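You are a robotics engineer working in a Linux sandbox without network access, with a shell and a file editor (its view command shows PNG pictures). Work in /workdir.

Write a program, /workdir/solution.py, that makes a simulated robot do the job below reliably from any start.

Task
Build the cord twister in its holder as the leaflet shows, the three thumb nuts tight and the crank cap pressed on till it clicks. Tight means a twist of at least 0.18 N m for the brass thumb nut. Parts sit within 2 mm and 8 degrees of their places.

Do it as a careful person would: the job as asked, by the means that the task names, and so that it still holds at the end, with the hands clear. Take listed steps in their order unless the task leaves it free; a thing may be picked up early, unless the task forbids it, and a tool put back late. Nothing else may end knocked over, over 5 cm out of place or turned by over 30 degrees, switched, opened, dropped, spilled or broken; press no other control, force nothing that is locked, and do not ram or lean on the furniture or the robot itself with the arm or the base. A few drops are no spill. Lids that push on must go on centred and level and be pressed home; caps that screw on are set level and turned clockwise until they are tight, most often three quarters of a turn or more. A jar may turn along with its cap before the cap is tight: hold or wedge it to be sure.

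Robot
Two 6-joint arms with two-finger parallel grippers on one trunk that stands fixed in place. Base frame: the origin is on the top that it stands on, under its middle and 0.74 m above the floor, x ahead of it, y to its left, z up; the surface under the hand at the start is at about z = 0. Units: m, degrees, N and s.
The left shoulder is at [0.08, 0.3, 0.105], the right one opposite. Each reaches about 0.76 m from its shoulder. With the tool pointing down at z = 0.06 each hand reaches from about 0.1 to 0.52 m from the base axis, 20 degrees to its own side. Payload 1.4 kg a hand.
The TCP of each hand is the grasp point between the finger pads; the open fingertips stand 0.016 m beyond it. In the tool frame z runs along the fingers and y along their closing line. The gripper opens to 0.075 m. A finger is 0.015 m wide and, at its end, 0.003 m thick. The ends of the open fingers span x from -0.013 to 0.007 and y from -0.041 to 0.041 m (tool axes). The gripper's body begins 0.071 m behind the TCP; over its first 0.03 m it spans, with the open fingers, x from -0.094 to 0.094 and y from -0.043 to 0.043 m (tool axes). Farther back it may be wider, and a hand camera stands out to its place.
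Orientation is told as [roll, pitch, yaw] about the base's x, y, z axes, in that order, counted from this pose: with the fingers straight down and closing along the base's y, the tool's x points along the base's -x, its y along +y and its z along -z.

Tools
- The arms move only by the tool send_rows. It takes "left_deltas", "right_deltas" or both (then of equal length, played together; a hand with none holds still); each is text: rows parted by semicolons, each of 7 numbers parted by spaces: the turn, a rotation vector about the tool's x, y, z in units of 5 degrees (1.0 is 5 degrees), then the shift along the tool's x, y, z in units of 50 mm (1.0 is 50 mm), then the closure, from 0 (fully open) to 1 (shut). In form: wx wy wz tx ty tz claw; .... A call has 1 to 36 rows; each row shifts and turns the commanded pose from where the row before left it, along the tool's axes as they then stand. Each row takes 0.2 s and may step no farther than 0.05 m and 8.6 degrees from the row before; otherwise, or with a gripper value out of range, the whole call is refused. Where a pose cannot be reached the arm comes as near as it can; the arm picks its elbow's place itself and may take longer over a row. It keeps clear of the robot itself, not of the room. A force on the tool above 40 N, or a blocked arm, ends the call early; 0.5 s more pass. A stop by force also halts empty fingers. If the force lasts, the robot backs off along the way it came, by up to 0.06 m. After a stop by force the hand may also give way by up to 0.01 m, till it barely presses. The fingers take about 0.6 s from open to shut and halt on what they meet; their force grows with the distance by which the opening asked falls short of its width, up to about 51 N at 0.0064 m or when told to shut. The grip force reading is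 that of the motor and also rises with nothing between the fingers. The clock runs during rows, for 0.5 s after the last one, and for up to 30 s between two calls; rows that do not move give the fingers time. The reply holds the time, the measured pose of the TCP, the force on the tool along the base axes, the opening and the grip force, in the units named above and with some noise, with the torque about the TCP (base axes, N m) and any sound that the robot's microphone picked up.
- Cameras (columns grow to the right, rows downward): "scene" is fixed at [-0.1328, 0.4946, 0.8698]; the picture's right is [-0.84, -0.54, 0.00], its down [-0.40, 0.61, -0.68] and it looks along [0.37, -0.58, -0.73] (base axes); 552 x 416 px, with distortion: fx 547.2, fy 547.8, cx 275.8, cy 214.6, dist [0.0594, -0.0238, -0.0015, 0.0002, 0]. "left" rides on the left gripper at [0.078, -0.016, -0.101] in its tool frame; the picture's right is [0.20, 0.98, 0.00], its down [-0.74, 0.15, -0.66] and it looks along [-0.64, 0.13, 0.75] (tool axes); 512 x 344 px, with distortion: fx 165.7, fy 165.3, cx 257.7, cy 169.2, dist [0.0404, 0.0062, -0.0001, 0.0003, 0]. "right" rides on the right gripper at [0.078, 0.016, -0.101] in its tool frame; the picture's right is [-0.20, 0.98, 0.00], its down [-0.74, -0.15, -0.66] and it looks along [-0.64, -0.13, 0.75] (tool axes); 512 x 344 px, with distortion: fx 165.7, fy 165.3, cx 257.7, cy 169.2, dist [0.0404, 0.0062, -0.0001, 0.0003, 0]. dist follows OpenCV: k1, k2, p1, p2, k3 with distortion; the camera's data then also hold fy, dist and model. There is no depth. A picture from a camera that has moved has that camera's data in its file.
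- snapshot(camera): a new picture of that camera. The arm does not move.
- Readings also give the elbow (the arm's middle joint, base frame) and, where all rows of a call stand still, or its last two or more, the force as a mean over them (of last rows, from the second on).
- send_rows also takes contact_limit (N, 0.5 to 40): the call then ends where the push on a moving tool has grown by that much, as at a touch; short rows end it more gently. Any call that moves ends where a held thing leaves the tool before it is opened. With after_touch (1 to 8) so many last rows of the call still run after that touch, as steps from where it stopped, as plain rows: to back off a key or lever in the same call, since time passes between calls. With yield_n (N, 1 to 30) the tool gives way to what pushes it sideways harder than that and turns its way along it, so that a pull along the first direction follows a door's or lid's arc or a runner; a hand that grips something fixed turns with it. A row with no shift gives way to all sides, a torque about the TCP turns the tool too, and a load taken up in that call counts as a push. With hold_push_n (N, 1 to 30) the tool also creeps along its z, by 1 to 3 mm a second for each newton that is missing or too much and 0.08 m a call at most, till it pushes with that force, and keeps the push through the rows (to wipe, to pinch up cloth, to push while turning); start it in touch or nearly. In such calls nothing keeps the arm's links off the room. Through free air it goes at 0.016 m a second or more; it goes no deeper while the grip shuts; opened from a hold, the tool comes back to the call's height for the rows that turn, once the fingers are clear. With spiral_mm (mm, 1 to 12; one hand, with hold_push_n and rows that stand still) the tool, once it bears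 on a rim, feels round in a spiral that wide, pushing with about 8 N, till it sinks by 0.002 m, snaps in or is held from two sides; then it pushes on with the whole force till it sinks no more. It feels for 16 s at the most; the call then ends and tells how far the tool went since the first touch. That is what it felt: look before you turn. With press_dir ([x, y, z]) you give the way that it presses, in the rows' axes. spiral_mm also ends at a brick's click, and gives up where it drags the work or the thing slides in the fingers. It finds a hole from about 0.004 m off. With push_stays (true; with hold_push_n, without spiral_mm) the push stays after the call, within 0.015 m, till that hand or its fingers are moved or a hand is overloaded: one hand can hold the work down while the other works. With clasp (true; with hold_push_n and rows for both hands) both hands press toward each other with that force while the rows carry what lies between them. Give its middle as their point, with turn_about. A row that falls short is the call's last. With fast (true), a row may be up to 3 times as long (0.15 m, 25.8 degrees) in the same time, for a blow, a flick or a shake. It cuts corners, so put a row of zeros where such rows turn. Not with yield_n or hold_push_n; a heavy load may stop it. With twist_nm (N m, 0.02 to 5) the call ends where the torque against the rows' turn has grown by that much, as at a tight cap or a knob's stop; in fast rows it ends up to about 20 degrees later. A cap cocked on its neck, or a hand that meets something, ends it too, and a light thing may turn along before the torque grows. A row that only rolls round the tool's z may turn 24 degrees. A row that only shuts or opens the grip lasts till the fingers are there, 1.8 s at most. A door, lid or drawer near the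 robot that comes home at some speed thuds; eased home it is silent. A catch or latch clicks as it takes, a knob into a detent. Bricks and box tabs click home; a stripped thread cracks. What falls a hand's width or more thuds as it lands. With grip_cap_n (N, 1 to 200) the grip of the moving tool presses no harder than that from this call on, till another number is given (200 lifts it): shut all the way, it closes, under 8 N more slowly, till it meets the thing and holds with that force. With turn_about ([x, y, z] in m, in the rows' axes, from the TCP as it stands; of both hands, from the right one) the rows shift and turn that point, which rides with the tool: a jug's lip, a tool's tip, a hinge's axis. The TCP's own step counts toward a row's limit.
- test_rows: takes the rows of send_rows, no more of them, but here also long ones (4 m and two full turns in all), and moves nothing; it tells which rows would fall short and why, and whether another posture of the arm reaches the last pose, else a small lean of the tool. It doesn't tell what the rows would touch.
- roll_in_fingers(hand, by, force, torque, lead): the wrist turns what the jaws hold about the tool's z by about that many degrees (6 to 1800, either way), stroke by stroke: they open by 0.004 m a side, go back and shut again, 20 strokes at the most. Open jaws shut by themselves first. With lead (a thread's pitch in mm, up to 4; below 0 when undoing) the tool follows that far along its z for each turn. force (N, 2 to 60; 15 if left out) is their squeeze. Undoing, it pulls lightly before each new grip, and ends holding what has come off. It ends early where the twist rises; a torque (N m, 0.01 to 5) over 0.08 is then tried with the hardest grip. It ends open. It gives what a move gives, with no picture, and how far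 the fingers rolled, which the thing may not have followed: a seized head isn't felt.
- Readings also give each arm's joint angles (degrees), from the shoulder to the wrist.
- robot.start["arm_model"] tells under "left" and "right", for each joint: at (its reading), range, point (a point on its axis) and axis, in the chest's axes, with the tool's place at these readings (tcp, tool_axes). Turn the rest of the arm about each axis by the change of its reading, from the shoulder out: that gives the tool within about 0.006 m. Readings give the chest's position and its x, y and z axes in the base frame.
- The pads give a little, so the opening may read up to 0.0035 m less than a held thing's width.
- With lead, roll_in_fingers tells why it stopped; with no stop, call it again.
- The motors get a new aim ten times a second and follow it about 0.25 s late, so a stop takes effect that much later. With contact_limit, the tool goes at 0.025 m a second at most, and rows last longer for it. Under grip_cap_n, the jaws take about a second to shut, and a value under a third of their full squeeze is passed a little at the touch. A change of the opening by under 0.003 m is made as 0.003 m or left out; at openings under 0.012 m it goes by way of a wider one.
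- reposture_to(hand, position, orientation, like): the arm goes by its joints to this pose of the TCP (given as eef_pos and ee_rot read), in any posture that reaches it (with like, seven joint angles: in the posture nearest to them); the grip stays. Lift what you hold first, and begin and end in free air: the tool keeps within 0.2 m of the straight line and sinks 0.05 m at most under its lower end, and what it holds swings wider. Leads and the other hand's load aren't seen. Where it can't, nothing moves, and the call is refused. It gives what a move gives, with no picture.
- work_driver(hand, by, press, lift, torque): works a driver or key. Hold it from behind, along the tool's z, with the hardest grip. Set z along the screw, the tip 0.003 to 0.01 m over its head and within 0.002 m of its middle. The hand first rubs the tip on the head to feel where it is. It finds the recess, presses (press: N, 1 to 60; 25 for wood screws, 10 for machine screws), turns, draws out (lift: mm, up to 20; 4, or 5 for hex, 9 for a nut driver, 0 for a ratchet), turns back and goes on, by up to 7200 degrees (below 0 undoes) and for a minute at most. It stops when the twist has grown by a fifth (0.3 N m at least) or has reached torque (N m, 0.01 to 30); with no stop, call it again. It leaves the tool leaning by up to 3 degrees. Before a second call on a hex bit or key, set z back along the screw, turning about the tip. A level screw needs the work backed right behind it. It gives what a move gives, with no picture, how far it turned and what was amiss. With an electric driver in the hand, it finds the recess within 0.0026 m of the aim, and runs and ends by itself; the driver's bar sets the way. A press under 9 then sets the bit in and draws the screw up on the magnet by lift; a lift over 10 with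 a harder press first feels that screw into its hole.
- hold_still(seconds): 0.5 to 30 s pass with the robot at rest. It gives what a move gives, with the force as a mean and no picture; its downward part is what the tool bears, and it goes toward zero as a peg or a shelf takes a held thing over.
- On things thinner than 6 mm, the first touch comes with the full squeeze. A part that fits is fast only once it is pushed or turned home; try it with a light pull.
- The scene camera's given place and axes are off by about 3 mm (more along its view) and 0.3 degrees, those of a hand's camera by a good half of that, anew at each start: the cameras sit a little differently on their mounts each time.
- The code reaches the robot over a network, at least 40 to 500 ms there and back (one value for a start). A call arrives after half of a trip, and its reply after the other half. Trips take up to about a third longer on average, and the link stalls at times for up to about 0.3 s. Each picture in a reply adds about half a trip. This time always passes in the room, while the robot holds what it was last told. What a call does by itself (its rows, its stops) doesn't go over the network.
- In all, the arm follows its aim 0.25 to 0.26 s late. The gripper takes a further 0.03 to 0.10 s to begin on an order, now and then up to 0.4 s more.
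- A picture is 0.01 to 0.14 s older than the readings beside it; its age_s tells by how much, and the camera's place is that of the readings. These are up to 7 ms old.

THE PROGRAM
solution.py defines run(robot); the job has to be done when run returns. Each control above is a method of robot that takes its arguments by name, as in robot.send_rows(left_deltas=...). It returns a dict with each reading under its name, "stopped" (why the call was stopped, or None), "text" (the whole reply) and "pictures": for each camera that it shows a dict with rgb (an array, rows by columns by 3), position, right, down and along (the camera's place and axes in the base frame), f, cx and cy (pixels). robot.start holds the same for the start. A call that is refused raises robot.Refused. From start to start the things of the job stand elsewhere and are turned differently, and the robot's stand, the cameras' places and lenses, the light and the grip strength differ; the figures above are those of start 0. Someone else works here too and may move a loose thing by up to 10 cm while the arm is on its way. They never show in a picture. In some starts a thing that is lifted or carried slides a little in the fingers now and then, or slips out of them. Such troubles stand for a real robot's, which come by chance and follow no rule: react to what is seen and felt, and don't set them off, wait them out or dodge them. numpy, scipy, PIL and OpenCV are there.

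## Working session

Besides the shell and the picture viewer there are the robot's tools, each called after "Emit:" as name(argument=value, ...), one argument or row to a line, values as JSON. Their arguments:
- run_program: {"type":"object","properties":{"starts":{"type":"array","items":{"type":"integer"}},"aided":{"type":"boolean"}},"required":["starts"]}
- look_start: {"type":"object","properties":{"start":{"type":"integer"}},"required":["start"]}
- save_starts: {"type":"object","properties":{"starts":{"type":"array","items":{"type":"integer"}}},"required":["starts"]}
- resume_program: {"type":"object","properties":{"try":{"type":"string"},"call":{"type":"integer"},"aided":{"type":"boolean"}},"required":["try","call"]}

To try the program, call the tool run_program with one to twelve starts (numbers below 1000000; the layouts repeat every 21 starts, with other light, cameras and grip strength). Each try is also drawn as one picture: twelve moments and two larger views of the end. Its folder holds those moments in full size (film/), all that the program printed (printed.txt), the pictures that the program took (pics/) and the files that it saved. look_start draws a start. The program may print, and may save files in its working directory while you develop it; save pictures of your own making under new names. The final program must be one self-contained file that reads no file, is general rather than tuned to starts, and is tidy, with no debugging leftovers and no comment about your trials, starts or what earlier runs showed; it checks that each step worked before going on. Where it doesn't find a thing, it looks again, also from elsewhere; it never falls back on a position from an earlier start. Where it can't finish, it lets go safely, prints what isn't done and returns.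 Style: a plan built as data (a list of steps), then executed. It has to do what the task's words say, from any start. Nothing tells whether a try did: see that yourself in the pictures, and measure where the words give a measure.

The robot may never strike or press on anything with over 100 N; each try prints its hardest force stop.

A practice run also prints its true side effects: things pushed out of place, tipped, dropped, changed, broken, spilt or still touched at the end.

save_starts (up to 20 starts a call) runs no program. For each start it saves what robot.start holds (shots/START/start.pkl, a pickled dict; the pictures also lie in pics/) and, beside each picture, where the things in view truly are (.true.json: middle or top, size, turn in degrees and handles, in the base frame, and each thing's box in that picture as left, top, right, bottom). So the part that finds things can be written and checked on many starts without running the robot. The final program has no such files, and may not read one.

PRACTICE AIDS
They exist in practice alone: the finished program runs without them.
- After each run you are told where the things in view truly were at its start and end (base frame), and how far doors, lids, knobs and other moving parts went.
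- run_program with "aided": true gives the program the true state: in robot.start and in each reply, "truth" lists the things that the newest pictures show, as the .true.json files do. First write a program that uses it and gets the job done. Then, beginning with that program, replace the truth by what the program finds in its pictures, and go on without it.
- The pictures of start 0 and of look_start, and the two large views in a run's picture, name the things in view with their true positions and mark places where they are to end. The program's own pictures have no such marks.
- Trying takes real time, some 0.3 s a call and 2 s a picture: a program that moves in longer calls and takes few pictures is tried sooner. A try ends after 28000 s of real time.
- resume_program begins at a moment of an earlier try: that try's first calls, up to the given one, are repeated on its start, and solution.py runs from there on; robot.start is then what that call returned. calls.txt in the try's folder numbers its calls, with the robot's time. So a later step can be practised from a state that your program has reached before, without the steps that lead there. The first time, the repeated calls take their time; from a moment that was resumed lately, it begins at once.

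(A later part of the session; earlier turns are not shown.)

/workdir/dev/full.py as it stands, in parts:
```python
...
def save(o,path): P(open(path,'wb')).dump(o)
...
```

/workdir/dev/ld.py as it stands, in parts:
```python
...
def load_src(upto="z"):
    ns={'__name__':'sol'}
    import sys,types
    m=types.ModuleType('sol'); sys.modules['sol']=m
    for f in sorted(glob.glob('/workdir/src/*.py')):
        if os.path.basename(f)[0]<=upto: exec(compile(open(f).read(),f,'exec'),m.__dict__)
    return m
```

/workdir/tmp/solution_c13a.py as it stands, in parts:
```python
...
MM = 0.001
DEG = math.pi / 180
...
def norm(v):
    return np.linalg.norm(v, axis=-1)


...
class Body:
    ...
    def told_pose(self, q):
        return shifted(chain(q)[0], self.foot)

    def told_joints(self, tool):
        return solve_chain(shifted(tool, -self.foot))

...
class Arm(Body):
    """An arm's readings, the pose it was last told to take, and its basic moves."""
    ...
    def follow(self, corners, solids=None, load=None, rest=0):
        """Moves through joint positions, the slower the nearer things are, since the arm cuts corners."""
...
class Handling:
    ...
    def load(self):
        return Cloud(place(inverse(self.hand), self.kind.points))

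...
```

View /workdir/tmp/e.png

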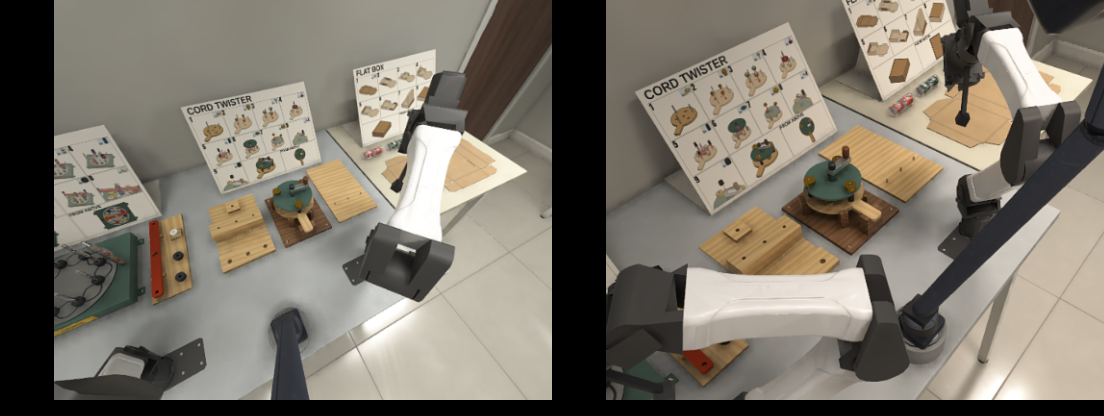

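```bash
cd /workdir; cat dev/ld.py dev/build.sh dev/ed.py; cat dev/full.py; cat dev/fake.py | head -150; python3 - <<'E'
import pickle
s=pickle.load(open('shots/14/start.pkl','rb'))
print(s['arm_model']['right']['range']); print({k:v for k,v in s.items() if k.startswith('right')})
E
```

```text
import glob,os
def load_src(upto="z"):
    ns={'__name__':'sol'}
    import sys,types
    m=types.ModuleType('sol'); sys.modules['sol']=m
    for f in sorted(glob.glob('/workdir/src/*.py')):
        if os.path.basename(f)[0]<=upto: exec(compile(open(f).read(),f,'exec'),m.__dict__)
    return m
cd /workdir; cat src/*.py > solution.py; python -m pyflakes solution.py 2>/dev/null; python -c "import ast;ast.parse(open('/workdir/solution.py').read())"; wc solution.py
def full(f): return f if '/' in f else '/workdir/src/'+f.removesuffix('.py')+'.py'
def sub(path,old,new,count=1):
    p=full(path); s=open(p).read()
    assert s.count(old)==count,(path,s.count(old),old[:60]); open(p,'w').write(s.replace(old,new))
def span(f,a,b,new):
    p=full(f); s=open(p).read(); i=s.index(a); j=s.index(b,i) if b else len(s); open(p,'w').write(s[:i]+new+s[j:])
"dev harness: runs the plan with logs and saved states"
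import sys;sys.path.insert(0,'/workdir/dev')
from off2 import *
import io,functools,resource
np.set_printoptions(precision=1,suppress=True,linewidth=250)
KN={k.name:k for k in KINDS+(PADDLE,RACK,TRAY)}
class P(pickle.Pickler):
    def persistent_id(s,o):
        if isinstance(o,Kind): return o.name
        if isinstance(o,Rec): return 'robot'
        if isinstance(o,Seat): return 'seat%d'%[x is o for x in SEATS+(PADDLE_SEAT,)].index(True)
def save(o,path): P(open(path,'wb')).dump(o)
def restore(path,r=None):
    class U(pickle.Unpickler):
        def persistent_load(s,n): return r if n=='robot' else (SEATS+(PADDLE_SEAT,))[int(n[4:])] if n.startswith('seat') else KN[n]
    return U(open(path,'rb')).load()
def slim(j,path,**more):
    V=j.views; j.views=[]; save(dict(job=j,**more),path); j.views=V
sn=lambda k:k.name.split()[-1] if k is not PINION and k is not DRIVE else k.name.split()[0]
ln=lambda T:np.degrees(np.arccos(-T[2,2]))
G={}
class Stop(Exception): pass
def loc(p): return np.rint(place(inverse(G['job'].origin),p)/MM).astype(int)
def nearest_truth(kind,F):
    j,r=G['job'],G['r']; M=true_frame(j.origin); c=place(F,(kind.points.min(0)+kind.points.max(0))/2)
    T=[t for t in r.truth or [] if KIND.get(t['name'],PADDLE if 'paddle' in t['name'] and 'holder' not in t['name'] else None) is kind and 'centre' in t]
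    if not T: return ''
    t=min(T,key=lambda t:norm(place(M,t['centre'])-c)); return 'T%s t%s'%((c-place(M,t['centre']))/MM,t.get('tilt'))
def desc(p): return '%s%s t%d s%.2f'%(sn(p.kind),loc(p.heart),tilt_of(p.frame)/DEG,p.score)
def hook(cls,name,after=None,before=None):
    f=getattr(cls,name)
    @functools.wraps(f)
    def g(s,*a,**k):
        x=before(s,*a,**k) if before else None; t=time.process_time(); o=f(s,*a,**k)
        if after: after(s,o,x,time.process_time()-t,*a,**k)
        return o
    setattr(cls,name,g)
def install(r):
    log=r.log; G['r']=r; G['pics']=[]; G['overlap']=[0]
    hook(Bench,'look',lambda s,v,x,t,a:(setattr(v,'call',r.n),setattr(v,'truth',r.truth),G['pics'].append({k:y for k,y in v.__dict__.items() if k not in('rgb','arm','open')}|dict(side=a.side,opening=a.opening,held=a.held and a.held.kind.name)),G.__setitem__('view',v)))
    hook(Bench,'inspect',lambda s,o,x,t,p,*a,**k:log('inspect',x,'->',o and desc(o),o and nearest_truth(o.kind,o.frame),'%.0fs'%t),lambda s,p,*a:desc(p))
    hook(Bench,'search',lambda s,o,x,t,V:log('search',len(V),'%.0fs'%t,'new',[desc(p) for p in s.loose() if p not in x],'missing',[sn(k) for k in s.missing()]),lambda s,V:list(s.parts))
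    def mv(m): return m and '%s %s c%.1f g%s o%d %s leans %d %d to %s t%d'%(desc(m.part),m.arm.side,m.cost,m.grip.width,m.opening/MM,np.rint(inverse(m.hand)[:3,3]/MM),ln(m.start@m.hand),ln(m.goal@m.hand),loc(m.goal[:3,3]),tilt_of(m.goal)/DEG)
    hook(Planner,'towards',lambda s,o,x,t,*a:log('PLAN',mv(o[0]) or 'NONE '+desc(s.part),'direct' if o[1] else 'relay','%.0fs'%t))
    hook(Job,'grasp_cost',lambda s,o,x,t,p,*a,**k:o>4 and log('cost',desc(p),len(a),bool(k),'%.1f'%o))
    hook(Planner,'shove',lambda s,o,x,t:log('SHOVE',desc(s.part),o and (o[0].side,o[2]/MM),'%.0fs'%t))
    hook(Job,'locate_paddle',lambda s,o,x,t:log('PADDLE',s.paddle.seated,difference(s.paddle.frame,x)/U6,[(t['centre'],t['yaw'],t['tilt']) for t in r.truth or [] if t['name']=='twister paddle'],'%.0fs'%t),lambda s:s.origin)
    hook(Handling,'hold_aside',lambda s,o,x,t:log('aside',s.arm.side,loc(s.part.heart),nearest_truth(s.kind,s.frame)))
    co=sol.colour_overlap
    def co2(*a): G['overlap']=o=co(*a); return o
    sol.colour_overlap=co2
    hook(Handling,'grasp',lambda s,o,x,t:log('grasp ov%.2f open%.1f f%.0f'%(G['overlap'][0],s.arm.opening/MM,s.arm.reply[s.arm.side+'_finger_force']),difference(s.frame,s.move.start)[:3]/MM))
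    def meas(s,o,x,t):
        log('measure',rot6(s.arm.tool).T@difference(s.frame,shifted(s.arm.tool,s.offset)@inverse(x))/U6,'sd',np.sqrt(np.diag(s.doubt)),'off',s.offset/MM,nearest_truth(s.kind,s.frame),'%.0fs'%t); G['shots'].append(label(draw(o,s.kind,s.frame,size=max(.05,2.4*s.kind.size),out=200),r.n))
    hook(Handling,'measure',meas,lambda s:s.hand)
    hook(Handling,'miss',lambda s,o,x,t,look=True:look and log('  miss',o,nearest_truth(s.kind,s.frame)))
    hook(Handling,'stir',lambda s,o,x,t,*a:log('  stir',np.array(a),s.miss(False)))
    hook(Handling,'sweep',lambda s,o,x,t,a,b,*c,**k:log('  sweep %d %d'%(a/DEG,b/DEG),'%.1f'%(s.spin/DEG),s.miss(False),'tw',s.arm.twist,'op%.1f'%(s.arm.opening/MM)))
    g0=Handling.gripping
    @contextlib.contextmanager
    def g1(s,sq):
        n=r.n
        with g0(s,sq):
            m=(inverse(s.move.hand)@s.hand)[:3,3]/MM; k=r.n-n; yield
            log('  regrip x%d'%k,m,'end %.0f'%(s.spin/DEG),s.miss(False),'tw',s.arm.twist,'op%.1f'%(s.arm.opening/MM))
    Handling.gripping=g1
    hook(Job,'filled',lambda s,o,x,t,seat:x is seat and log('FILLED',o,'ov%.2f'%G['overlap'][0],G['fit'][1],(G['fit'][0]-seat.frames(s.origin)[0])[:3,3]/MM),lambda s,seat:s.last_try[0])
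    fe=sol.fit_edges
    def fe2(*a): G['fit']=o=fe(*a); return o
    sol.fit_edges=fe2
    hook(Handling,'tighten',lambda s,o,x,t,st:log('  tighten',o,'turns%.1f'%s.part.turns,'%.0f'%(s.spin/DEG),[c[3].get(s.arm.side+'_ft_torque',[0]*3)[2] for c in r.calls[x:]]),lambda s,*a:len(r.calls))
    def conf(s):
        try:
            if G.get('poke') and G['poke'].random()<.2 and s.part.turns==0: s.hand=inverse(s.goal)@shifted(s.arm.tool,s.offset); s.sight(); raise Trouble('poked')
            f0(s)
        finally: log('confirm ov%.2f'%G['overlap'][0],nearest_truth(s.kind,s.goal)); G['shots'].append(label(draw(G['view'],s.kind,s.goal,size=max(.05,2.4*s.kind.size),out=200),r.n))
    f0=Handling.confirm; Handling.confirm=conf
    hook(Handling,'lay_down',lambda s,o,x,t:log('laid',desc(s.part),s.part.inspected,nearest_truth(s.kind,s.part.frame)))
    hook(Job,'bring_home',None,lambda s,seat:(slim(s,'h%d.pkl'%r.n,step=G['step'],call=r.n),log('HOME h%d'%r.n)))
    tp=sol.tooth_phase
    def tp2(k,*a): o=tp(k,*a); log('  phase',sn(k),'%.1f %.2f'%(o[0]/DEG,o[1])); return o
    sol.tooth_phase=tp2
    oe=sol.open_end
    def oe2(*a): o=oe(*a); log('  open_end %.2f'%o); return o
    sol.open_end=oe2
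    def tr(*a):
        log('TROUBLE',*a); G['troubles']=G.get('troubles',0)+1
        if G['troubles']>G.get('most',12): raise Stop('too many troubles')
    sol.print=tr
    def late(s,*a,**k):
        if r.t>G.get('tmax',1e9): raise Stop('too late')
    hook(Arm,'play',None,late)
    G['shots']=[]
def label(im,n): cv2.putText(im,str(n),(2,14),0,.5,(255,0,255),1); return im
def rot6(T): return np.kron(np.eye(2),T[:3,:3])
def pic(run,call,job=None):
    "a View of a run's picture"
    L=pickle.load(open(run+'/pics.pkl','rb')); k=[d['call'] for d in L].index(call); d=L[k]; v=View.__new__(View); v.__dict__.update(d)
    files=sorted(glob.glob(run+'/pics/*.png'),key=lambda f:int(os.path.basename(f).split('_')[0]))
    v.rgb=np.ascontiguousarray(cv2.imread(files[k-len(L)])[...,::-1]); v.open=np.ones(v.rgb.shape[:2],bool)
    job=job or restore(run+'/last.pkl')['job']; v.arm=[a for a in job.arms if a.side==d['side']][0]; p=v.pose; v.pose=v.arm.mount
    cover_up(v,[skin(c,10) for c,_ in hand_pieces(d['opening'],v.arm.sign)[:-2]],4); v.pose=p; return v
def runner(state=None,upto=99,first=None,extra=None,skip=(),tmax=1e9,poke=False):
    states=state
    def run(robot):
        G['tmax']=tmax; G['poke']=poke and np.random.default_rng(); G['most']=20
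        r=Rec(robot); install(r); k0=0; home=False
        state=states[min(states,key=lambda t:abs(t-robot.start['t']))] if isinstance(states,dict) else states
        if state:
            D=restore('/workdir/runs/'+state,r); job=D['job']; job.__dict__.setdefault('last_try',(None,None)); k0=D['step']; r.n=D['call']; home=os.path.basename(state)[0]=='h'
            if k0==1: job.views=[thaw(d,sol,{a.side:a for a in job.arms}) for d in pickle.load(open('/workdir/runs/'+os.path.dirname(state)+'/views.pkl','rb'))]
        else: job=Job(r)
        G['job']=job; ok=False
        try:
            if first: first(job,r)
            for k,step in list(enumerate(PLAN))[k0:upto]:
                G['step']=k
                if any(w in step.name for w in skip): continue
                if home:
                    home=False
                    try: job.bring_home(step.seat or PADDLE_SEAT); continue
                    except Trouble as e: r.log('TROUBLE',e)
                r.log('STEP s%d'%k,step.name,'cpu%d'%time.process_time()); slim(job,'s%d.pkl'%k,step=k,call=r.n)
                if k==1: pickle.dump([freeze(v) for v in job.views],open('views.pkl','wb'))
                if G.get('poke') and step.action is Job.fit and G['poke'].random()<.2 and step.seat.kind is not CAP: job.last_try=step.seat,step.seat.frames(job.origin)[0]; r.log('EMPTY')
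                carry_out(job,step)
            ok=True
            if extra: extra(job,r)
        except Exception as e: r.log('FAILED',traceback.format_exc()[-700:] if not isinstance(e,(Unfinished,Stop)) else e)
        slim(job,'last.pkl',step=G.get('step',0)+ok,call=r.n); pickle.dump(G['pics'],open('pics.pkl','wb')); pickle.dump(r.calls,open('calls.pkl','wb'))
        if G['shots']: sheet(G['shots'],8,'shots.png')
        r.log('END',ok,'cpu%d'%time.process_time(),'rss%d'%(resource.getrusage(0).ru_maxrss/1e3)); print('ok' if ok else 'FAILED at %s'%PLAN[G.get('step',0)].name)
    return run
"dry runs without physics or pictures: python dev/fake.py BENCH[,BENCH..] seed drop_prob [v]"
import sys;sys.path.insert(0,'/workdir/dev')
from full import *
import types
class Fake:
    class Refused(Exception): pass
    def __init__(s,b,seed,drop,verbose):
        s.start=b.start; s.rng=np.random.default_rng(seed); s.drop=drop; s.t=0; s.n=0; s.v=verbose; s.b=b; s.notes=[]
        s.true=[Part(PADDLE,b.origin.copy())]+true_parts(b.truth,b.M); s.fixed=b.room+b.supports; s.home=b.origin.copy()
        s.S={a.side:dict(a=a,cmd=a.told_pose(a.parked),op=.075,held=None,cap=200,fuse=None) for a in b.arms}
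    def log(s,*a):
        if s.v or a[0] in('TROUBLE','HIT','DROP','FAILED','SHOVE'): print('%4d %5.0f'%(s.n,s.t),*a,flush=True)
    def solids(s,*wo): return np.array(sum((p.solids for p in s.true if p not in wo and not any(p is x['held'] for x in s.S.values())),s.fixed))
    def near(s,kind,p,r):
        c=[t for t in s.true if t.kind is kind and norm(t.heart-p)<r]; return min(c,key=lambda t:norm(t.heart-p)) if c else None
    def fall(s,p):
        for k in range(300):
            if p.kind is PADDLE: R=axis_turn(2,s.rng.normal(0,.2))@p.frame[:3,:3]
            else: R=axis_turn(2,s.rng.uniform(0,7))@(axis_turn(0,90*DEG*s.rng.choice((0,0,1,-1))) if p.kind is CRANK else axis_turn(1,s.rng.choice(p.kind.rests)*DEG))
            xy=p.heart*(1,1,0)+s.rng.normal(0,.025+k*.0003,3)*(1,1,0); F=pose(R,xy-R@p.kind.heart); S=s.solids(p)
            top=.2-min(first_hits(S,xy+.2*UP,(xy-.8*UP)[None]).min(),.2) if s.rng.random()<.9 else .01*(signed_distance(S,xy+.005*UP).min()<0)
            F[2,3]+=top-place(F,p.kind.points)[:,2].min(); P=place(F,p.kind.points)
            if signed_distance(S,P).min()>-.5*MM and signed_distance(S,P[P[:,2]<top+MM]).min(1).max()<1.5*MM and xy[0]>.03 and top<.105: p.frame=F; return
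    def send_rows(s,fast=False,grip_cap_n=None,**kw):
        (key,text),=kw.items(); side=key[:-7]; X=s.S[side]; a=X['a']; rows=np.array([r.split() for r in text.split(';')],float); s.n+=1; s.t+=.7; stopped=None; extra=''
        assert len(rows)<=36 and np.isfinite(rows).all() and norm(rows[:,:3]).max()*5<(25.8 if fast else 8.6) and norm(rows[:,3:6]).max()<1.001 and 0<=rows[:,6].min()<=rows[:,6].max()<=1
        X['cap']=grip_cap_n or X['cap']; Q=[]
        for v in rows:
            s.t+=.2; c=X['cmd']@pose(turn(v[:3]*ROW_TURN),v[3:6]*ROW_SHIFT); q=a.told_joints(c)
            if not a.slack(q)>-3*DEG: extra='out of reach'; s.log('TROUBLE','reach',q/DEG); break
            X['cmd']=c; tool=a.true_pose(q); want=(1-v[6])*.075
            if X['held']: X['held'].frame=tool@X['rel']
            if X['held'] and want>X['op']:
                p=X['held']; X['held']=None; X['fuse']=None
                for seat in SEATS+(PADDLE_SEAT,):
                    F=min(seat.frames(s.home),key=lambda F:norm(difference(F,p.frame)))
                    if seat.kind is p.kind and norm((F-realigned(p.kind,F,p.frame))[:3,3]*(1,1,.4))<6*MM: p.frame=shifted(F,-5.5*MM*UP*(X['cap']<60 and p.kind is NUT)); break
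                else:
                    if tilt_of(p.frame)>.02 or p.frame[2,3]<.05: p.frame=at_rest(p.kind,p.frame,s.solids(p))
            if not X['held'] and want<X['op'] and want==0:
                line=place(tool,np.array([[x,y,z] for y in np.arange(-X['op']/2,X['op']/2,.0005) for x in(-.005,0,.005) for z in(0,.005,.010,.014)]))
                for p in sorted(s.true,key=lambda p:-(signed_distance(p.solids,line).min(1)<0).sum()):
                    y=place(inverse(tool),line[signed_distance(p.solids,line).min(1)<0])[:,1]
                    if len(y): X.update(held=p,rel=inverse(tool)@p.frame,op=np.ptp(y)-.001,from_=p.heart,fuse=s.rng.uniform(.04,.25) if s.rng.random()<s.drop else None); break
            if not X['held']: X['op']=want
            Q.append(q)
            if X['held'] and X['fuse'] and norm(X['held'].heart-X['from_'])>X['fuse']:
                p=X['held']; X.update(held=None,op=0,fuse=None); s.fall(p); s.log('DROP',desc(p)); stopped='stopped: the held thing left the tool'; break
        if X['held'] and X['held'].kind is CAP and X['held'].frame[2,3]<.123: extra+='\nheard: snap'
        if Q and len(rows)>1:
            S=s.solids(); room=a.clearance(np.array(Q),S,X['op'])
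            if room.min()<-2.5*MM and not(X['held'] and len(rows)<20 and X['held'].heart[2]>.045):
                if X['op']==0 and not X['held']:
                    tip=place(tool,(0,0,.016)); p=min(s.true[1:],key=lambda p:norm(p.heart-tip)); way=unit((tool[:3,3]-a.true_pose(Q[0])[:3,3])*(1,1,0))
                    if norm((tool-a.true_pose(Q[0]))[:2,3])>.008 and norm(p.heart-tip)<.07: p.frame=at_rest(p.kind,shifted(p.frame,((tip-p.heart)@way+(p.kind.lead.span+4)*MM)*way),s.solids(p))
                else: s.log('HIT',side,'%.1f'%(room.min()/MM),len(rows),X['held'] and sn(X['held'].kind),loc(tool[:3,3]))
        c=X['cmd']; eu=Rotation.from_matrix(c[:3,:3]@TOOL_DOWN).as_euler('xyz',degrees=True)
        return {'stopped':stopped,'text':extra,side+'_eef_pos':c[:3,3],side+'_ee_rot':eu,side+'_opening':X['op'],side+'_ft_torque':[0,0,.45 if X['cap']==46 else .06],side+'_finger_force':50}
W={}
def patch():
    def look(arm):
        W['r'].n+=1; v=View.__new__(View); v.arm=arm; v.q=arm.q; v.pose=arm.camera(arm.q); return v
    Arm.look=look; aim0=Arm.aim
    Arm.aim=lambda s,tool,push=(0,0,0),point=(0,0,0):(aim0(s,tool,push,point),aim0(s,shifted(tool,np.clip(push,-1.2,0)*MM)))[1]
    ti=Handling.turn_in; me=Handling.mesh_in
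    def mesh(s,seat): s.hover(20,12); s.lower(force=3)
    object.__setattr__(DRIVE_SEAT,'method',mesh)
    def fe(kind,frame,views,solids,tol,doubt=None):
        t=W['r'].near(kind,place(frame,kind.heart),.012); return (t.frame.copy() if t else frame),.8*bool(t),spread(.4,.5)
    sol.turned_to_holes=lambda F,*a:F; sol.fit_edges=fe; sol.register=lambda *a:None; sol.tooth_phase=lambda *a:(0.,1.)
    sol.colour_overlap=lambda kind,F,*a:np.array([.9*bool(W['r'].near(kind,place(F[0],kind.heart),.004))])
    sol.appraised=lambda kind,F,*a:Part(kind,*fe(kind,F,0,0,0)[:2]); sol.find_paddle=lambda *a:(W['r'].true[0].frame.copy(),1)
    def ident(colour,p,views,solids):
        c=[t for t in W['r'].true if t.kind.lead.colour==colour and norm(t.heart-p)<.025]
        if not c or not views: return Part([k for k in KINDS if k.lead.colour==colour][0],pose(position=p),0)
        t=min(c,key=lambda t:norm(t.heart-p)); return Part(t.kind,t.frame.copy(),.8)
    sol.identify=ident
    def search(b,views):
        r=W['r']
        for t in r.true[1:]:
            if t.kind in b.missing() and sum(angle_between(t.heart-v.eye,v.pose[:3,2])<.9 and norm(t.heart-v.eye)<.4 and in_sight(r.solids(t),v.eye,t.heart[None],.002)[0] for v in views)>1: b.admit(Part(t.kind,t.frame.copy(),.8))
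    Bench.search=search
    def mv(m): return m and '%s %s c%.1f g%s o%d to %s t%d'%(desc(m.part),m.arm.side,m.cost,m.grip.width,m.opening/MM,loc(m.goal[:3,3]),tilt_of(m.goal)/DEG)
    def pl(s,o,x,t,*a):
        W['r'].log('PLAN',mv(o[0]) or 'NONE '+desc(s.part),'direct' if o[1] else 'relay','%.0fs'%t); W['r'].notes.append(sn(s.kind)[:2]+('%.0f'%o[0].cost+'r'*(not o[1]) if o[0] else 'X'))
    hook(Planner,'towards',pl)
    hook(Planner,'shove',lambda s,o,x,t:W['r'].log('SHOVE',desc(s.part),o and (o[0].side,o[2]/MM),'%.0fs'%t))
    hook(Handling,'hold_aside',lambda s,o,x,t:W['r'].notes.append('LIFT'+s.arm.side[0]))
    hook(Handling,'screw_down',lambda s,o,x,t,a:W['r'].notes.append('%s%d'%(s.arm.side[0],a/DEG+.5)))
    sol.print=lambda *a:W['r'].log('TROUBLE',*a)
def dry(n,seed=0,drop=0,v=False):
    b=undump('/workdir/tmp/bench_%s.pkl'%n,views=False); b.__class__=Job; b.handling=b.lifted=None; b.pinion_phase=0; b.last_try=(None,None); G['job']=b; r=W['r']=Fake(b,seed,drop,v); t0=time.process_time()
    for a in b.arms: a.robot=r; a.read=a.command
    b.parts=[b.paddle]+[Part(t.kind,t.frame.copy(),.8) for t in r.true[1:]]; ok=True
    for step in PLAN[2:]:
        r.log('STEP',step.name)
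        try: carry_out(b,step)
        except Exception as e: ok=False; r.log('FAILED',step.name,e if isinstance(e,Unfinished) else traceback.format_exc()[-900:]); save(dict(job=types.SimpleNamespace(),true=r.true),'/workdir/tmp/fake_last.pkl'); b.give_up(); break
    print('==',n,seed,ok,len(r.true)-1,'t%d cpu%d'%(r.t,time.process_time()-t0),*r.notes,flush=True); return b,r
if __name__=='__main__':
    patch()
    for n in sys.argv[1].split(','): dry(n,int(sys.argv[2]),float(sys.argv[3]),len(sys.argv)>4)
[[-148.0, 173.0], [-88.0, 118.0], [0.0, 0.0], [2.0, 175.0], [-88.0, 88.0], [2.0, 178.0], [-118.0, 118.0]]
{'right_eef_pos': [0.3977, -0.2968, 0.1181], 'right_ee_rot': [0.1, 2.0, -0.5], 'right_ft_force': [-0.3, -0.8, 0.4], 'right_ft_torque': [-0.01, -0.04, 0.01], 'right_opening': 0.0749, 'right_finger_force': 0.0, 'right_joint angles': [0.3, 26.6, 0.0, 73.5, 81.8, 89.8, 0.8], 'right_elbow': [0.198, -0.299, 0.3409]}
```

```bash
cd /workdir; cp -r src tmp/src_c13; cat > solution.py <<'E'
import sys; sys.path.insert(0,'/workdir/dev')
import ld
sol=ld.load_src(); from sol import *
np.set_printoptions(precision=1,suppress=True,linewidth=200)
def run(robot):
    out=open('out.txt','w')
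    for side in ('right','left'):
        a=Arm(robot,side); s=a.sign
        for base in ((0,35,0,80,10,20),(10*s,45,0,85,-30,-100)):
            for q3 in (60,45,36,30,27,25,23,20,45):
                q=np.radians(base).astype(float); q[2]=q3*DEG
                try: a.follow([q],rest=1); e=''
                except Exception as x: e=str(x)+' | '+a.reply['text'][:300].replace('\n',' ')
                print(side,q3,a.q/DEG,a.reply[side+'_joint angles'],(a.read-a.told_pose(q))[:3,3]/MM,e,file=out,flush=True)
                if not np.isfinite(a.told_joints(a.command)).all(): a.command=a.told_pose(q)
        a.follow([np.radians((0,10,80,70,0,0))],rest=1)
E
python3 - <<'E'
from PIL import Image
import glob
f=sorted(glob.glob('runs/049_start151/pics/*.png'),key=lambda f:int(f.split('/')[-1].split('_')[0]))
im=Image.new('RGB',(1024,688))
e=Image.open(sorted(glob.glob('runs/049_start151/film/*.png'))[-1]); im.paste(e.crop((235,150,363,236)).resize((512,344),Image.LANCZOS),(0,0))
for k,g in enumerate((f[-1],f[-4],f[-12])): im.paste(Image.open(g),(512*((k+1)%2),344*((k+1)//2)))
im.save('tmp/e.png')
E
```

```text
(no output)
```

View /workdir/tmp/e.png

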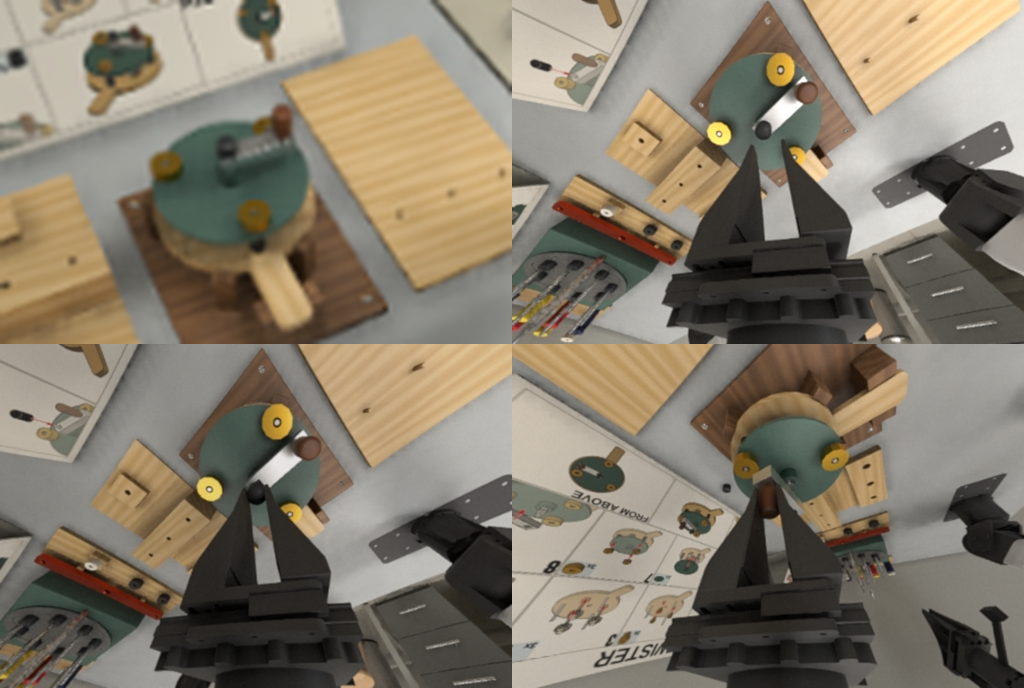

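Emit:
run_program(
  starts=[140],
  aided=true,
)

```text
start 140: the program ran to its end; ended at 56 s after 38 calls; force stops 0; side effects: none; picture: runs/050_start140/film.png
truly, at the start (base frame, m): brass bush middle [0.216, 0.278, 0.008], turned 81.0 degrees; pinion spindle middle [0.217, 0.132, 0.016], turned -124.0 degrees; spacer middle [0.325, -0.256, 0.022], turned -144.0 degrees; brass bush middle [0.53, 0.207, 0.008], turned 161.0 degrees; pinion spindle middle [0.112, -0.1, 0.014], turned 96.0 degrees; spacer middle [0.499, -0.055, 0.014], turned -20.0 degrees; brass bush middle [0.16, 0.071, 0.008], turned 148.0 degrees; pinion spindle middle [0.323, 0.241, 0.014], turned -20.0 degrees; spacer middle [0.455, -0.072, 0.014], turned 82.0 degrees; drive gear middle [0.424, 0.172, 0.044], turned -95.0 degrees; gear cover middle [0.399, -0.35, 0.016], turned 95.0 degrees; twister crank middle [0.214, 0.001, 0.028], turned -121.0 degrees; brass thumb nut middle [0.213, -0.163, 0.007], turned 25.0 degrees; brass thumb nut middle [0.133, -0.17, 0.007], turned -18.0 degrees; brass thumb nut middle [0.481, -0.134, 0.007], turned 22.0 degrees; crank cap middle [0.5, -0.012, 0.007], turned 128.0 degrees
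truly, at the end (base frame, m): brass bush middle [0.216, 0.278, 0.008], turned 81.0 degrees; pinion spindle middle [0.217, 0.132, 0.016], turned -124.0 degrees; spacer middle [0.325, -0.256, 0.022], turned -144.0 degrees; brass bush middle [0.53, 0.207, 0.008], turned 161.0 degrees; pinion spindle middle [0.112, -0.1, 0.014], turned 96.0 degrees; spacer middle [0.499, -0.055, 0.014], turned -20.0 degrees; brass bush middle [0.16, 0.071, 0.008], turned 148.0 degrees; pinion spindle middle [0.323, 0.241, 0.014], turned -20.0 degrees; spacer middle [0.455, -0.072, 0.014], turned 82.0 degrees; drive gear middle [0.424, 0.172, 0.044], turned -95.0 degrees; gear cover middle [0.399, -0.35, 0.016], turned 95.0 degrees; twister crank middle [0.214, 0.001, 0.028], turned -121.0 degrees; brass thumb nut middle [0.213, -0.163, 0.007], turned 25.0 degrees; brass thumb nut middle [0.133, -0.17, 0.007], turned -18.0 degrees; brass thumb nut middle [0.481, -0.134, 0.007], turned 22.0 degrees; crank cap middle [0.5, -0.012, 0.007], turned 128.0 degrees
```

```bash
cd /workdir; cp tmp/solution_c13a.py solution.py; cat runs/050_start140/out.txt | cut -c1-330
```

```text
right 60 [-0.  34.6 60.4 80.   9.9 19.8] [0.0, 34.6, 0.0, 60.4, 80.0, 80.0, -19.8] [-1.7 -0.2  0.8] 
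right 45 [-0.  34.1 47.  79.1 10.2 20. ] [0.0, 34.3, 0.0, 46.8, 79.2, 79.9, -19.9] [-2.2  0.1 -2.5] 
right 36 [ 0.2 34.8 37.  79.5  9.9 19.9] [0.2, 34.8, 0.0, 36.8, 79.6, 80.1, -19.9] [-0.   1.2 -2.3] 
right 30 [ 0.1 34.2 31.7 79.2 10.  19.8] [0.1, 34.4, 0.0, 31.3, 79.5, 80.0, -19.9] [-1.2  1.  -1. ] 
right 27 [ 0.1 34.6 27.6 79.9 10.  19.8] [0.1, 34.4, 0.0, 27.9, 79.7, 80.0, -19.8] [-1.5  1.   0. ] 
right 25 [ 0.1 35.6 23.7 80.9 10.1 19.8] [0.1, 35.4, 0.0, 24.1, 80.6, 80.0, -19.9] [-0.5  0.7  0.3] 
right 23 [-0.  35.3 21.8 80.6 10.1 19.9] [0.0, 35.3, 0.0, 21.9, 80.6, 79.9, -19.9] [-0.6  0.3  2.4] 
right 20 [ 0.1 35.6 19.  80.7 10.1 19.9] [0.1, 35.1, 0.0, 19.8, 80.3, 79.9, -19.8] [-0.3  1.1 -0.7] 
right 45 [ 0.1 35.2 45.1 79.9  9.9 20. ] [0.1, 35.3, 0.0, 44.9, 80.1, 80.0, -20.0] [ 0.3  0.2 -2.1] 
right 60 [  9.8  44.3  60.3  84.4 -29.5 -99.3] [9.8, 44.3, 0.0, 60.3, 84.4, 119.6, 99.4] [ 1.  -0.2  3. ] 
right 45 [   9.9   45.    45.    85.1  -29.7 -100. ] [9.9, 45.0, 0.0, 44.9, 85.2, 119.7, 100.0] [-0.4 -0.4 -0.2] 
right 36 [   9.8   43.5   38.9   83.5  -29.8 -100.1] [9.9, 43.6, 0.0, 38.8, 83.6, 119.8, 100.1] [-2.  -1.2 -1.4] 
right 30 [   9.9   44.8   29.7   85.4  -29.9 -100.2] [9.9, 44.8, 0.0, 29.7, 85.4, 119.8, 100.1] [-1.1 -1.   2.5] 
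right 27 [  10.    44.5   27.9   84.7  -29.9 -100. ] [10.0, 44.4, 0.0, 28.0, 84.6, 119.9, 100.0] [-1.2 -0.1 -0. ] 
right 25 [  9.9  44.2  27.2  83.9 -29.9 -99.9] [9.9, 44.4, 0.0, 26.7, 84.3, 119.9, 99.9] [-0.6 -0.9 -3.4] 
right 23 [  9.8  44.5  23.5  85.  -30.  -99.9] [9.9, 44.5, 0.0, 23.5, 85.0, 120.0, 99.9] [-1.4 -1.6  1.6] 
right 20 [  9.9  44.1  22.3  83.8 -29.9 -99.9] [9.9, 43.9, 0.0, 22.7, 83.6, 119.9, 99.9] [ 0.1 -0.4 -2.8] 
right 45 [  10.1   45.3   44.9   85.2  -30.  -100. ] [10.1, 45.3, 0.0, 45.0, 85.2, 120.0, 100.0] [-0.6  0.6 -2.3] 
left 60 [-0.1 35.2 59.2 80.4  9.6 19.7] [0.1, 35.3, 0.0, 59.0, 80.5, 99.6, 19.6] [ 1.3 -1.4  2.3] 
left 45 [-0.1 35.5 44.  80.7 10.  20. ] [0.1, 35.5, 0.0, 44.0, 80.7, 100.0, 20.0] [ 0.2 -1.2  0.6] 
left 36 [-0.1 35.3 35.5 80.4  9.9 20. ] [0.1, 35.4, 0.0, 35.4, 80.5, 99.9, 20.0] [-0.2 -0.8 -0.3] 
left 30 [-0.  34.8 30.5 79.8  9.9 20. ] [0.0, 34.6, 0.0, 30.9, 79.5, 99.9, 20.0] [-0.4 -0.5 -0.3] 
left 27 [-0.  35.2 26.5 80.4 10.  20. ] [0.0, 35.0, 0.0, 27.0, 80.1, 100.0, 20.0] [-0.3 -0.4  0. ] 
left 25 [ 0.  34.1 26.8 79.1  9.8 19.9] [0.0, 34.1, 0.0, 26.9, 79.1, 99.9, 19.9] [-0.7 -0.5 -0.9] 
left 23 [ 0.1 34.9 22.8 80.   9.7 19.8] [-0.1, 34.8, 0.0, 23.0, 79.9, 99.8, 19.8] [-0.3  0.2  1.8] 
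left 20 [-0.  34.8 20.6 79.8  9.8 19.8] [0.0, 35.0, 0.0, 20.1, 80.1, 99.9, 19.9] [-0.1 -0.5 -0.8] 
left 45 [ 0.  35.  45.2 79.9  9.8 19.9] [0.0, 35.0, 0.0, 45.3, 79.9, 99.8, 19.9] [-0.1 -0.5 -0.7] 
left 60 [  -9.8   44.6   60.2   84.8  -29.7 -100.1] [9.8, 44.6, 0.0, 60.1, 84.9, 60.3, -100.1] [1. 2. 2.] 
left 45 [  -9.8   45.5   44.2   85.5  -29.9 -100.3] [9.8, 45.4, 0.0, 44.3, 85.4, 60.1, -100.2] [ 1.   1.9 -0.4] 
left 36 [  -9.9   45.1   35.4   85.3  -29.8 -100. ] [9.9, 45.2, 0.0, 35.1, 85.6, 60.2, -100.0] [0.4 1.4 1.9] 
left 30 [-10.   46.3  26.3  86.7 -29.8 -99.9] [10.0, 46.0, 0.0, 27.0, 86.3, 60.2, -99.9] [1.9 0.7 5.6] 
left 27 [-10.   47.   22.3  87.2 -29.7 -99.9] [10.0, 47.0, 0.0, 22.3, 87.2, 60.2, -99.9] [1.8 0.4 4.1] 
left 25 [-10.   46.3  21.8  86.7 -29.8 -99.8] [10.0, 46.6, 0.0, 21.2, 87.0, 60.3, -99.9] [0.5 0.6 2.5] 
left 23 [-10.   47.7  17.3  87.8 -29.7 -99.9] [10.0, 47.3, 0.0, 18.1, 87.5, 60.3, -99.9] [1.3 0.4 1.4] 
left 20 [-10.1  46.5  16.1  87.  -29.7 -99.8] [10.1, 46.6, 0.0, 16.0, 87.1, 60.3, -99.8] [-0.6  0.2  3.5] 
left 45 [ -10.1   44.8   45.    85.2  -30.1 -100.1] [10.1, 44.7, 0.0, 45.2, 85.0, 59.9, -100.0] [-1.  -0.9  1.7] 
```

```bash
cd /workdir; python3 - <<'E'
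import glob,json,os
import numpy as np
d='runs/049_start142'
fs=sorted(glob.glob(d+'/pics/*.json'),key=lambda f:int(os.path.basename(f).split('_')[0]))
calls=[l.split() for l in open(d+'/calls.txt')]
snaps=[c for c in calls if c[-1]=='snapshot']
last=None
for f,c in list(zip(fs[::-1],snaps[::-1]))[::-1]:
    j=json.load(open(f)); p=np.array(j['position'])
    if 600<float(c[1])<1750:
        if last is None or np.linalg.norm(p-last)>.025: print('\n',c[0],c[1],os.path.basename(f)[:-5],np.round(p*1000).astype(int),np.round(j['along'],1),end=' ')
        else: print('%s:%d'%(os.path.basename(f).split('_')[0],p[2]*1000),end=' ')
    last=p
E
grep -l "pinion spindle stuck\|pinion spindle did not" runs/04[5-7]_*/out.txt
```

```text
 235 609.3 277_right [ 240 -124  192] [ 0.7  0.1 -0.7] 279:190 281:187 283:175 286:172 
 248 624.0 290_right [ 241 -126  205] [ 0.7  0.1 -0.7] 
 254 635.8 296_right [243 188 170] [-0.7  0.  -0.8] 
 260 648.0 303_right [ 244 -207  191] [ 0.7  0.3 -0.7] 305:189 307:187 309:178 312:173 315:169 
 276 667.3 319_right [ 246 -211  202] [ 0.7  0.3 -0.7] 
 279 680.2 323_right [358   3 149] [-0.5  0.8 -0.4] 
 286 691.1 330_right [247 148 161] [-0.5  0.3 -0.8] 336:171 
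 294 703.7 338_right [176 110 128] [ 0.3  0.9 -0.4] 
 296 709.6 340_right [272 173 126] [-0.9  0.2 -0.4] 
 299 724.4 344_right [ 88 156 159] [ 0.8  0.1 -0.6] 
 307 738.9 352_right [ 114 -417  148] [ 0.6  0.  -0.8] 358:161 
 316 752.5 361_right [ 151 -400  170] [ 0.4 -0.  -0.9] 
 325 766.8 371_right [ 171 -342  146] [-0.1 -0.6 -0.8] 377:164 
 333 777.1 379_right [ 182 -392  134] [-0.3 -0.6 -0.7] 
 335 783.3 381_right [  57 -424  104] [ 1.  -0.1 -0.3] 
 338 794.4 384_right [ 147 -426  170] [-0.1 -0.1 -1. ] 
 346 808.0 393_right [ 246 -133  171] [ 1.  -0.1 -0.1] 395:176 397:175 399:167 401:167 403:162 
 361 829.8 408_right [ 247 -134  132] [ 1.  -0.1 -0.2] 
 365 834.2 412_right [ 223 -133  157] [ 1.  -0.1 -0.2] 
 369 844.9 417_left [221 146 174] [-0.5  0.2 -0.9] 
 378 860.0 426_left [255   7 100] [ 0.6 -0.8  0.1] 428:99 430:98 432:92 441:100 443:101 445:97 447:89 
 407 931.2 456_left [120 109 174] [ 0.2  0.3 -0.9] 463:186 
 415 942.3 465_left [279 -48 189] [ 0.5  0.  -0.8] 
 417 946.5 467_left [ 250 -168  127] [ 0.7  0.7 -0.2] 
 419 954.3 469_left [408 -27 127] [-0.7 -0.7 -0.1] 
 421 959.3 471_left [184 211 119] [-0.3 -0.7 -0.6] 
 423 965.1 473_left [ 78 136 122] [ 0.8  0.2 -0.6] 
 426 972.5 476_left [122 106 184] [ 0.3  0.3 -0.9] 
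 433 984.5 483_left [256   1 102] [ 0.6 -0.8  0.1] 485:86 487:86 490:84 492:84 494:85 496:85 498:85 500:85 502:86 504:85 506:85 508:85 510:85 512:87 514:86 517:87 519:87 521:87 523:87 525:87 527:87 529:87 532:96 534:92 536:90 538:87 540:88 542:88 544:88 547:88 549:87 551:88 553:87 555:87 557:87 559:88 561:86 563:87 565:84 
 521 1173.3 575_left [213 167 144] [-0.6 -0.1 -0.8] 
 526 1185.1 580_left [162 160 169] [ 0.2 -0.2 -1. ] 586:186 
 534 1197.5 588_left [278 -90 187] [ 0.5  0.3 -0.8] 
 536 1204.8 590_left [390 -14 130] [-0.5 -0.9  0. ] 
 539 1215.8 593_right [ 285 -220  143] [ 0.4  0.9 -0. ] 
 541 1220.4 595_right [178  77 127] [ 0.3  0.8 -0.5] 
 543 1225.6 598_right [ 72 188 110] [ 0.9 -0.3 -0.2] 
 549 1237.9 604_right [201  43 133] [-0.3  0.9 -0.4] 
 557 1249.9 612_right [ 266 -121  254] [ 0.3  0.1 -1. ] 614:251 616:248 618:242 620:242 622:242 624:242 626:242 628:242 630:242 632:242 634:242 636:242 639:242 641:242 643:242 645:242 647:242 649:241 651:241 653:242 655:242 657:242 660:253 662:252 664:249 666:242 668:242 670:242 672:242 674:242 676:242 678:242 681:242 683:242 685:242 687:242 689:242 691:242 693:242 695:242 697:242 699:242 701:242 703:242 705:241 
 652 1415.8 709_right [ 96  65 111] [ 0.5  0.8 -0.4] 715:127 
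 660 1427.1 717_right [ 261 -100  193] [ 0.3  0.4 -0.8] 
 662 1430.8 719_right [ 372 -183  179] [-0.4  0.8 -0.3] 
 664 1435.5 722_right [ 249 -204  148] [0.8 0.6 0. ] 
 666 1440.9 724_right [130 150 166] [ 0.6 -0.1 -0.8] 
 668 1447.5 726_right [233  88 105] [-0.5  0.9 -0. ] 
 673 1457.3 731_right [100  73 135] [ 0.5  0.8 -0.4] 
 682 1471.1 740_right [ 268 -118  256] [ 0.3  0.1 -1. ] 742:249 744:246 746:239 748:238 750:235 
 697 1492.5 755_right [ 269 -119  204] [ 0.3  0.1 -1. ] 
 701 1497.0 759_right [ 256 -109  234] [ 0.3  0.1 -1. ] 
 706 1506.4 764_right [394 -24 111] [ 0.2  0.9 -0.3] 
 715 1522.7 774_right [ 320 -245  254] [-0.   0.3 -0.9] 776:248 778:245 780:239 782:239 784:240 786:240 788:240 790:240 792:240 794:240 796:239 798:240 800:239 802:240 804:240 806:240 808:240 810:239 812:240 815:240 817:239 819:240 822:249 824:250 826:250 828:240 830:240 832:240 834:240 836:240 838:240 840:240 842:240 844:240 846:240 848:240 850:233 
 799 1679.5 860_right [392  -6  99] [ 0.2  0.9 -0.2] 866:109 
 807 1693.0 868_right [ 333 -263  182] [ 0.   0.9 -0.5] 
 809 1698.8 870_right [ 223 -147  173] [ 0.9 -0.  -0.4] 
 811 1705.1 872_right [306 -89 185] [ 0.  -0.8 -0.5] 
 813 1710.6 874_right [357 165 151] [ 0.5 -0.6 -0.6] 
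 815 1716.5 876_right [387  31  98] [ 0.6  0.8 -0.2] 
 820 1727.0 881_right [374  -2 125] [ 0.5  0.8 -0.4] 
 829 1741.7 890_right [ 325 -191  267] [-0.  -0.1 -1. ] 892:262 894:258 896:253 runs/047_start119/out.txt
runs/047_start123/out.txt
runs/047_start125/out.txt
```

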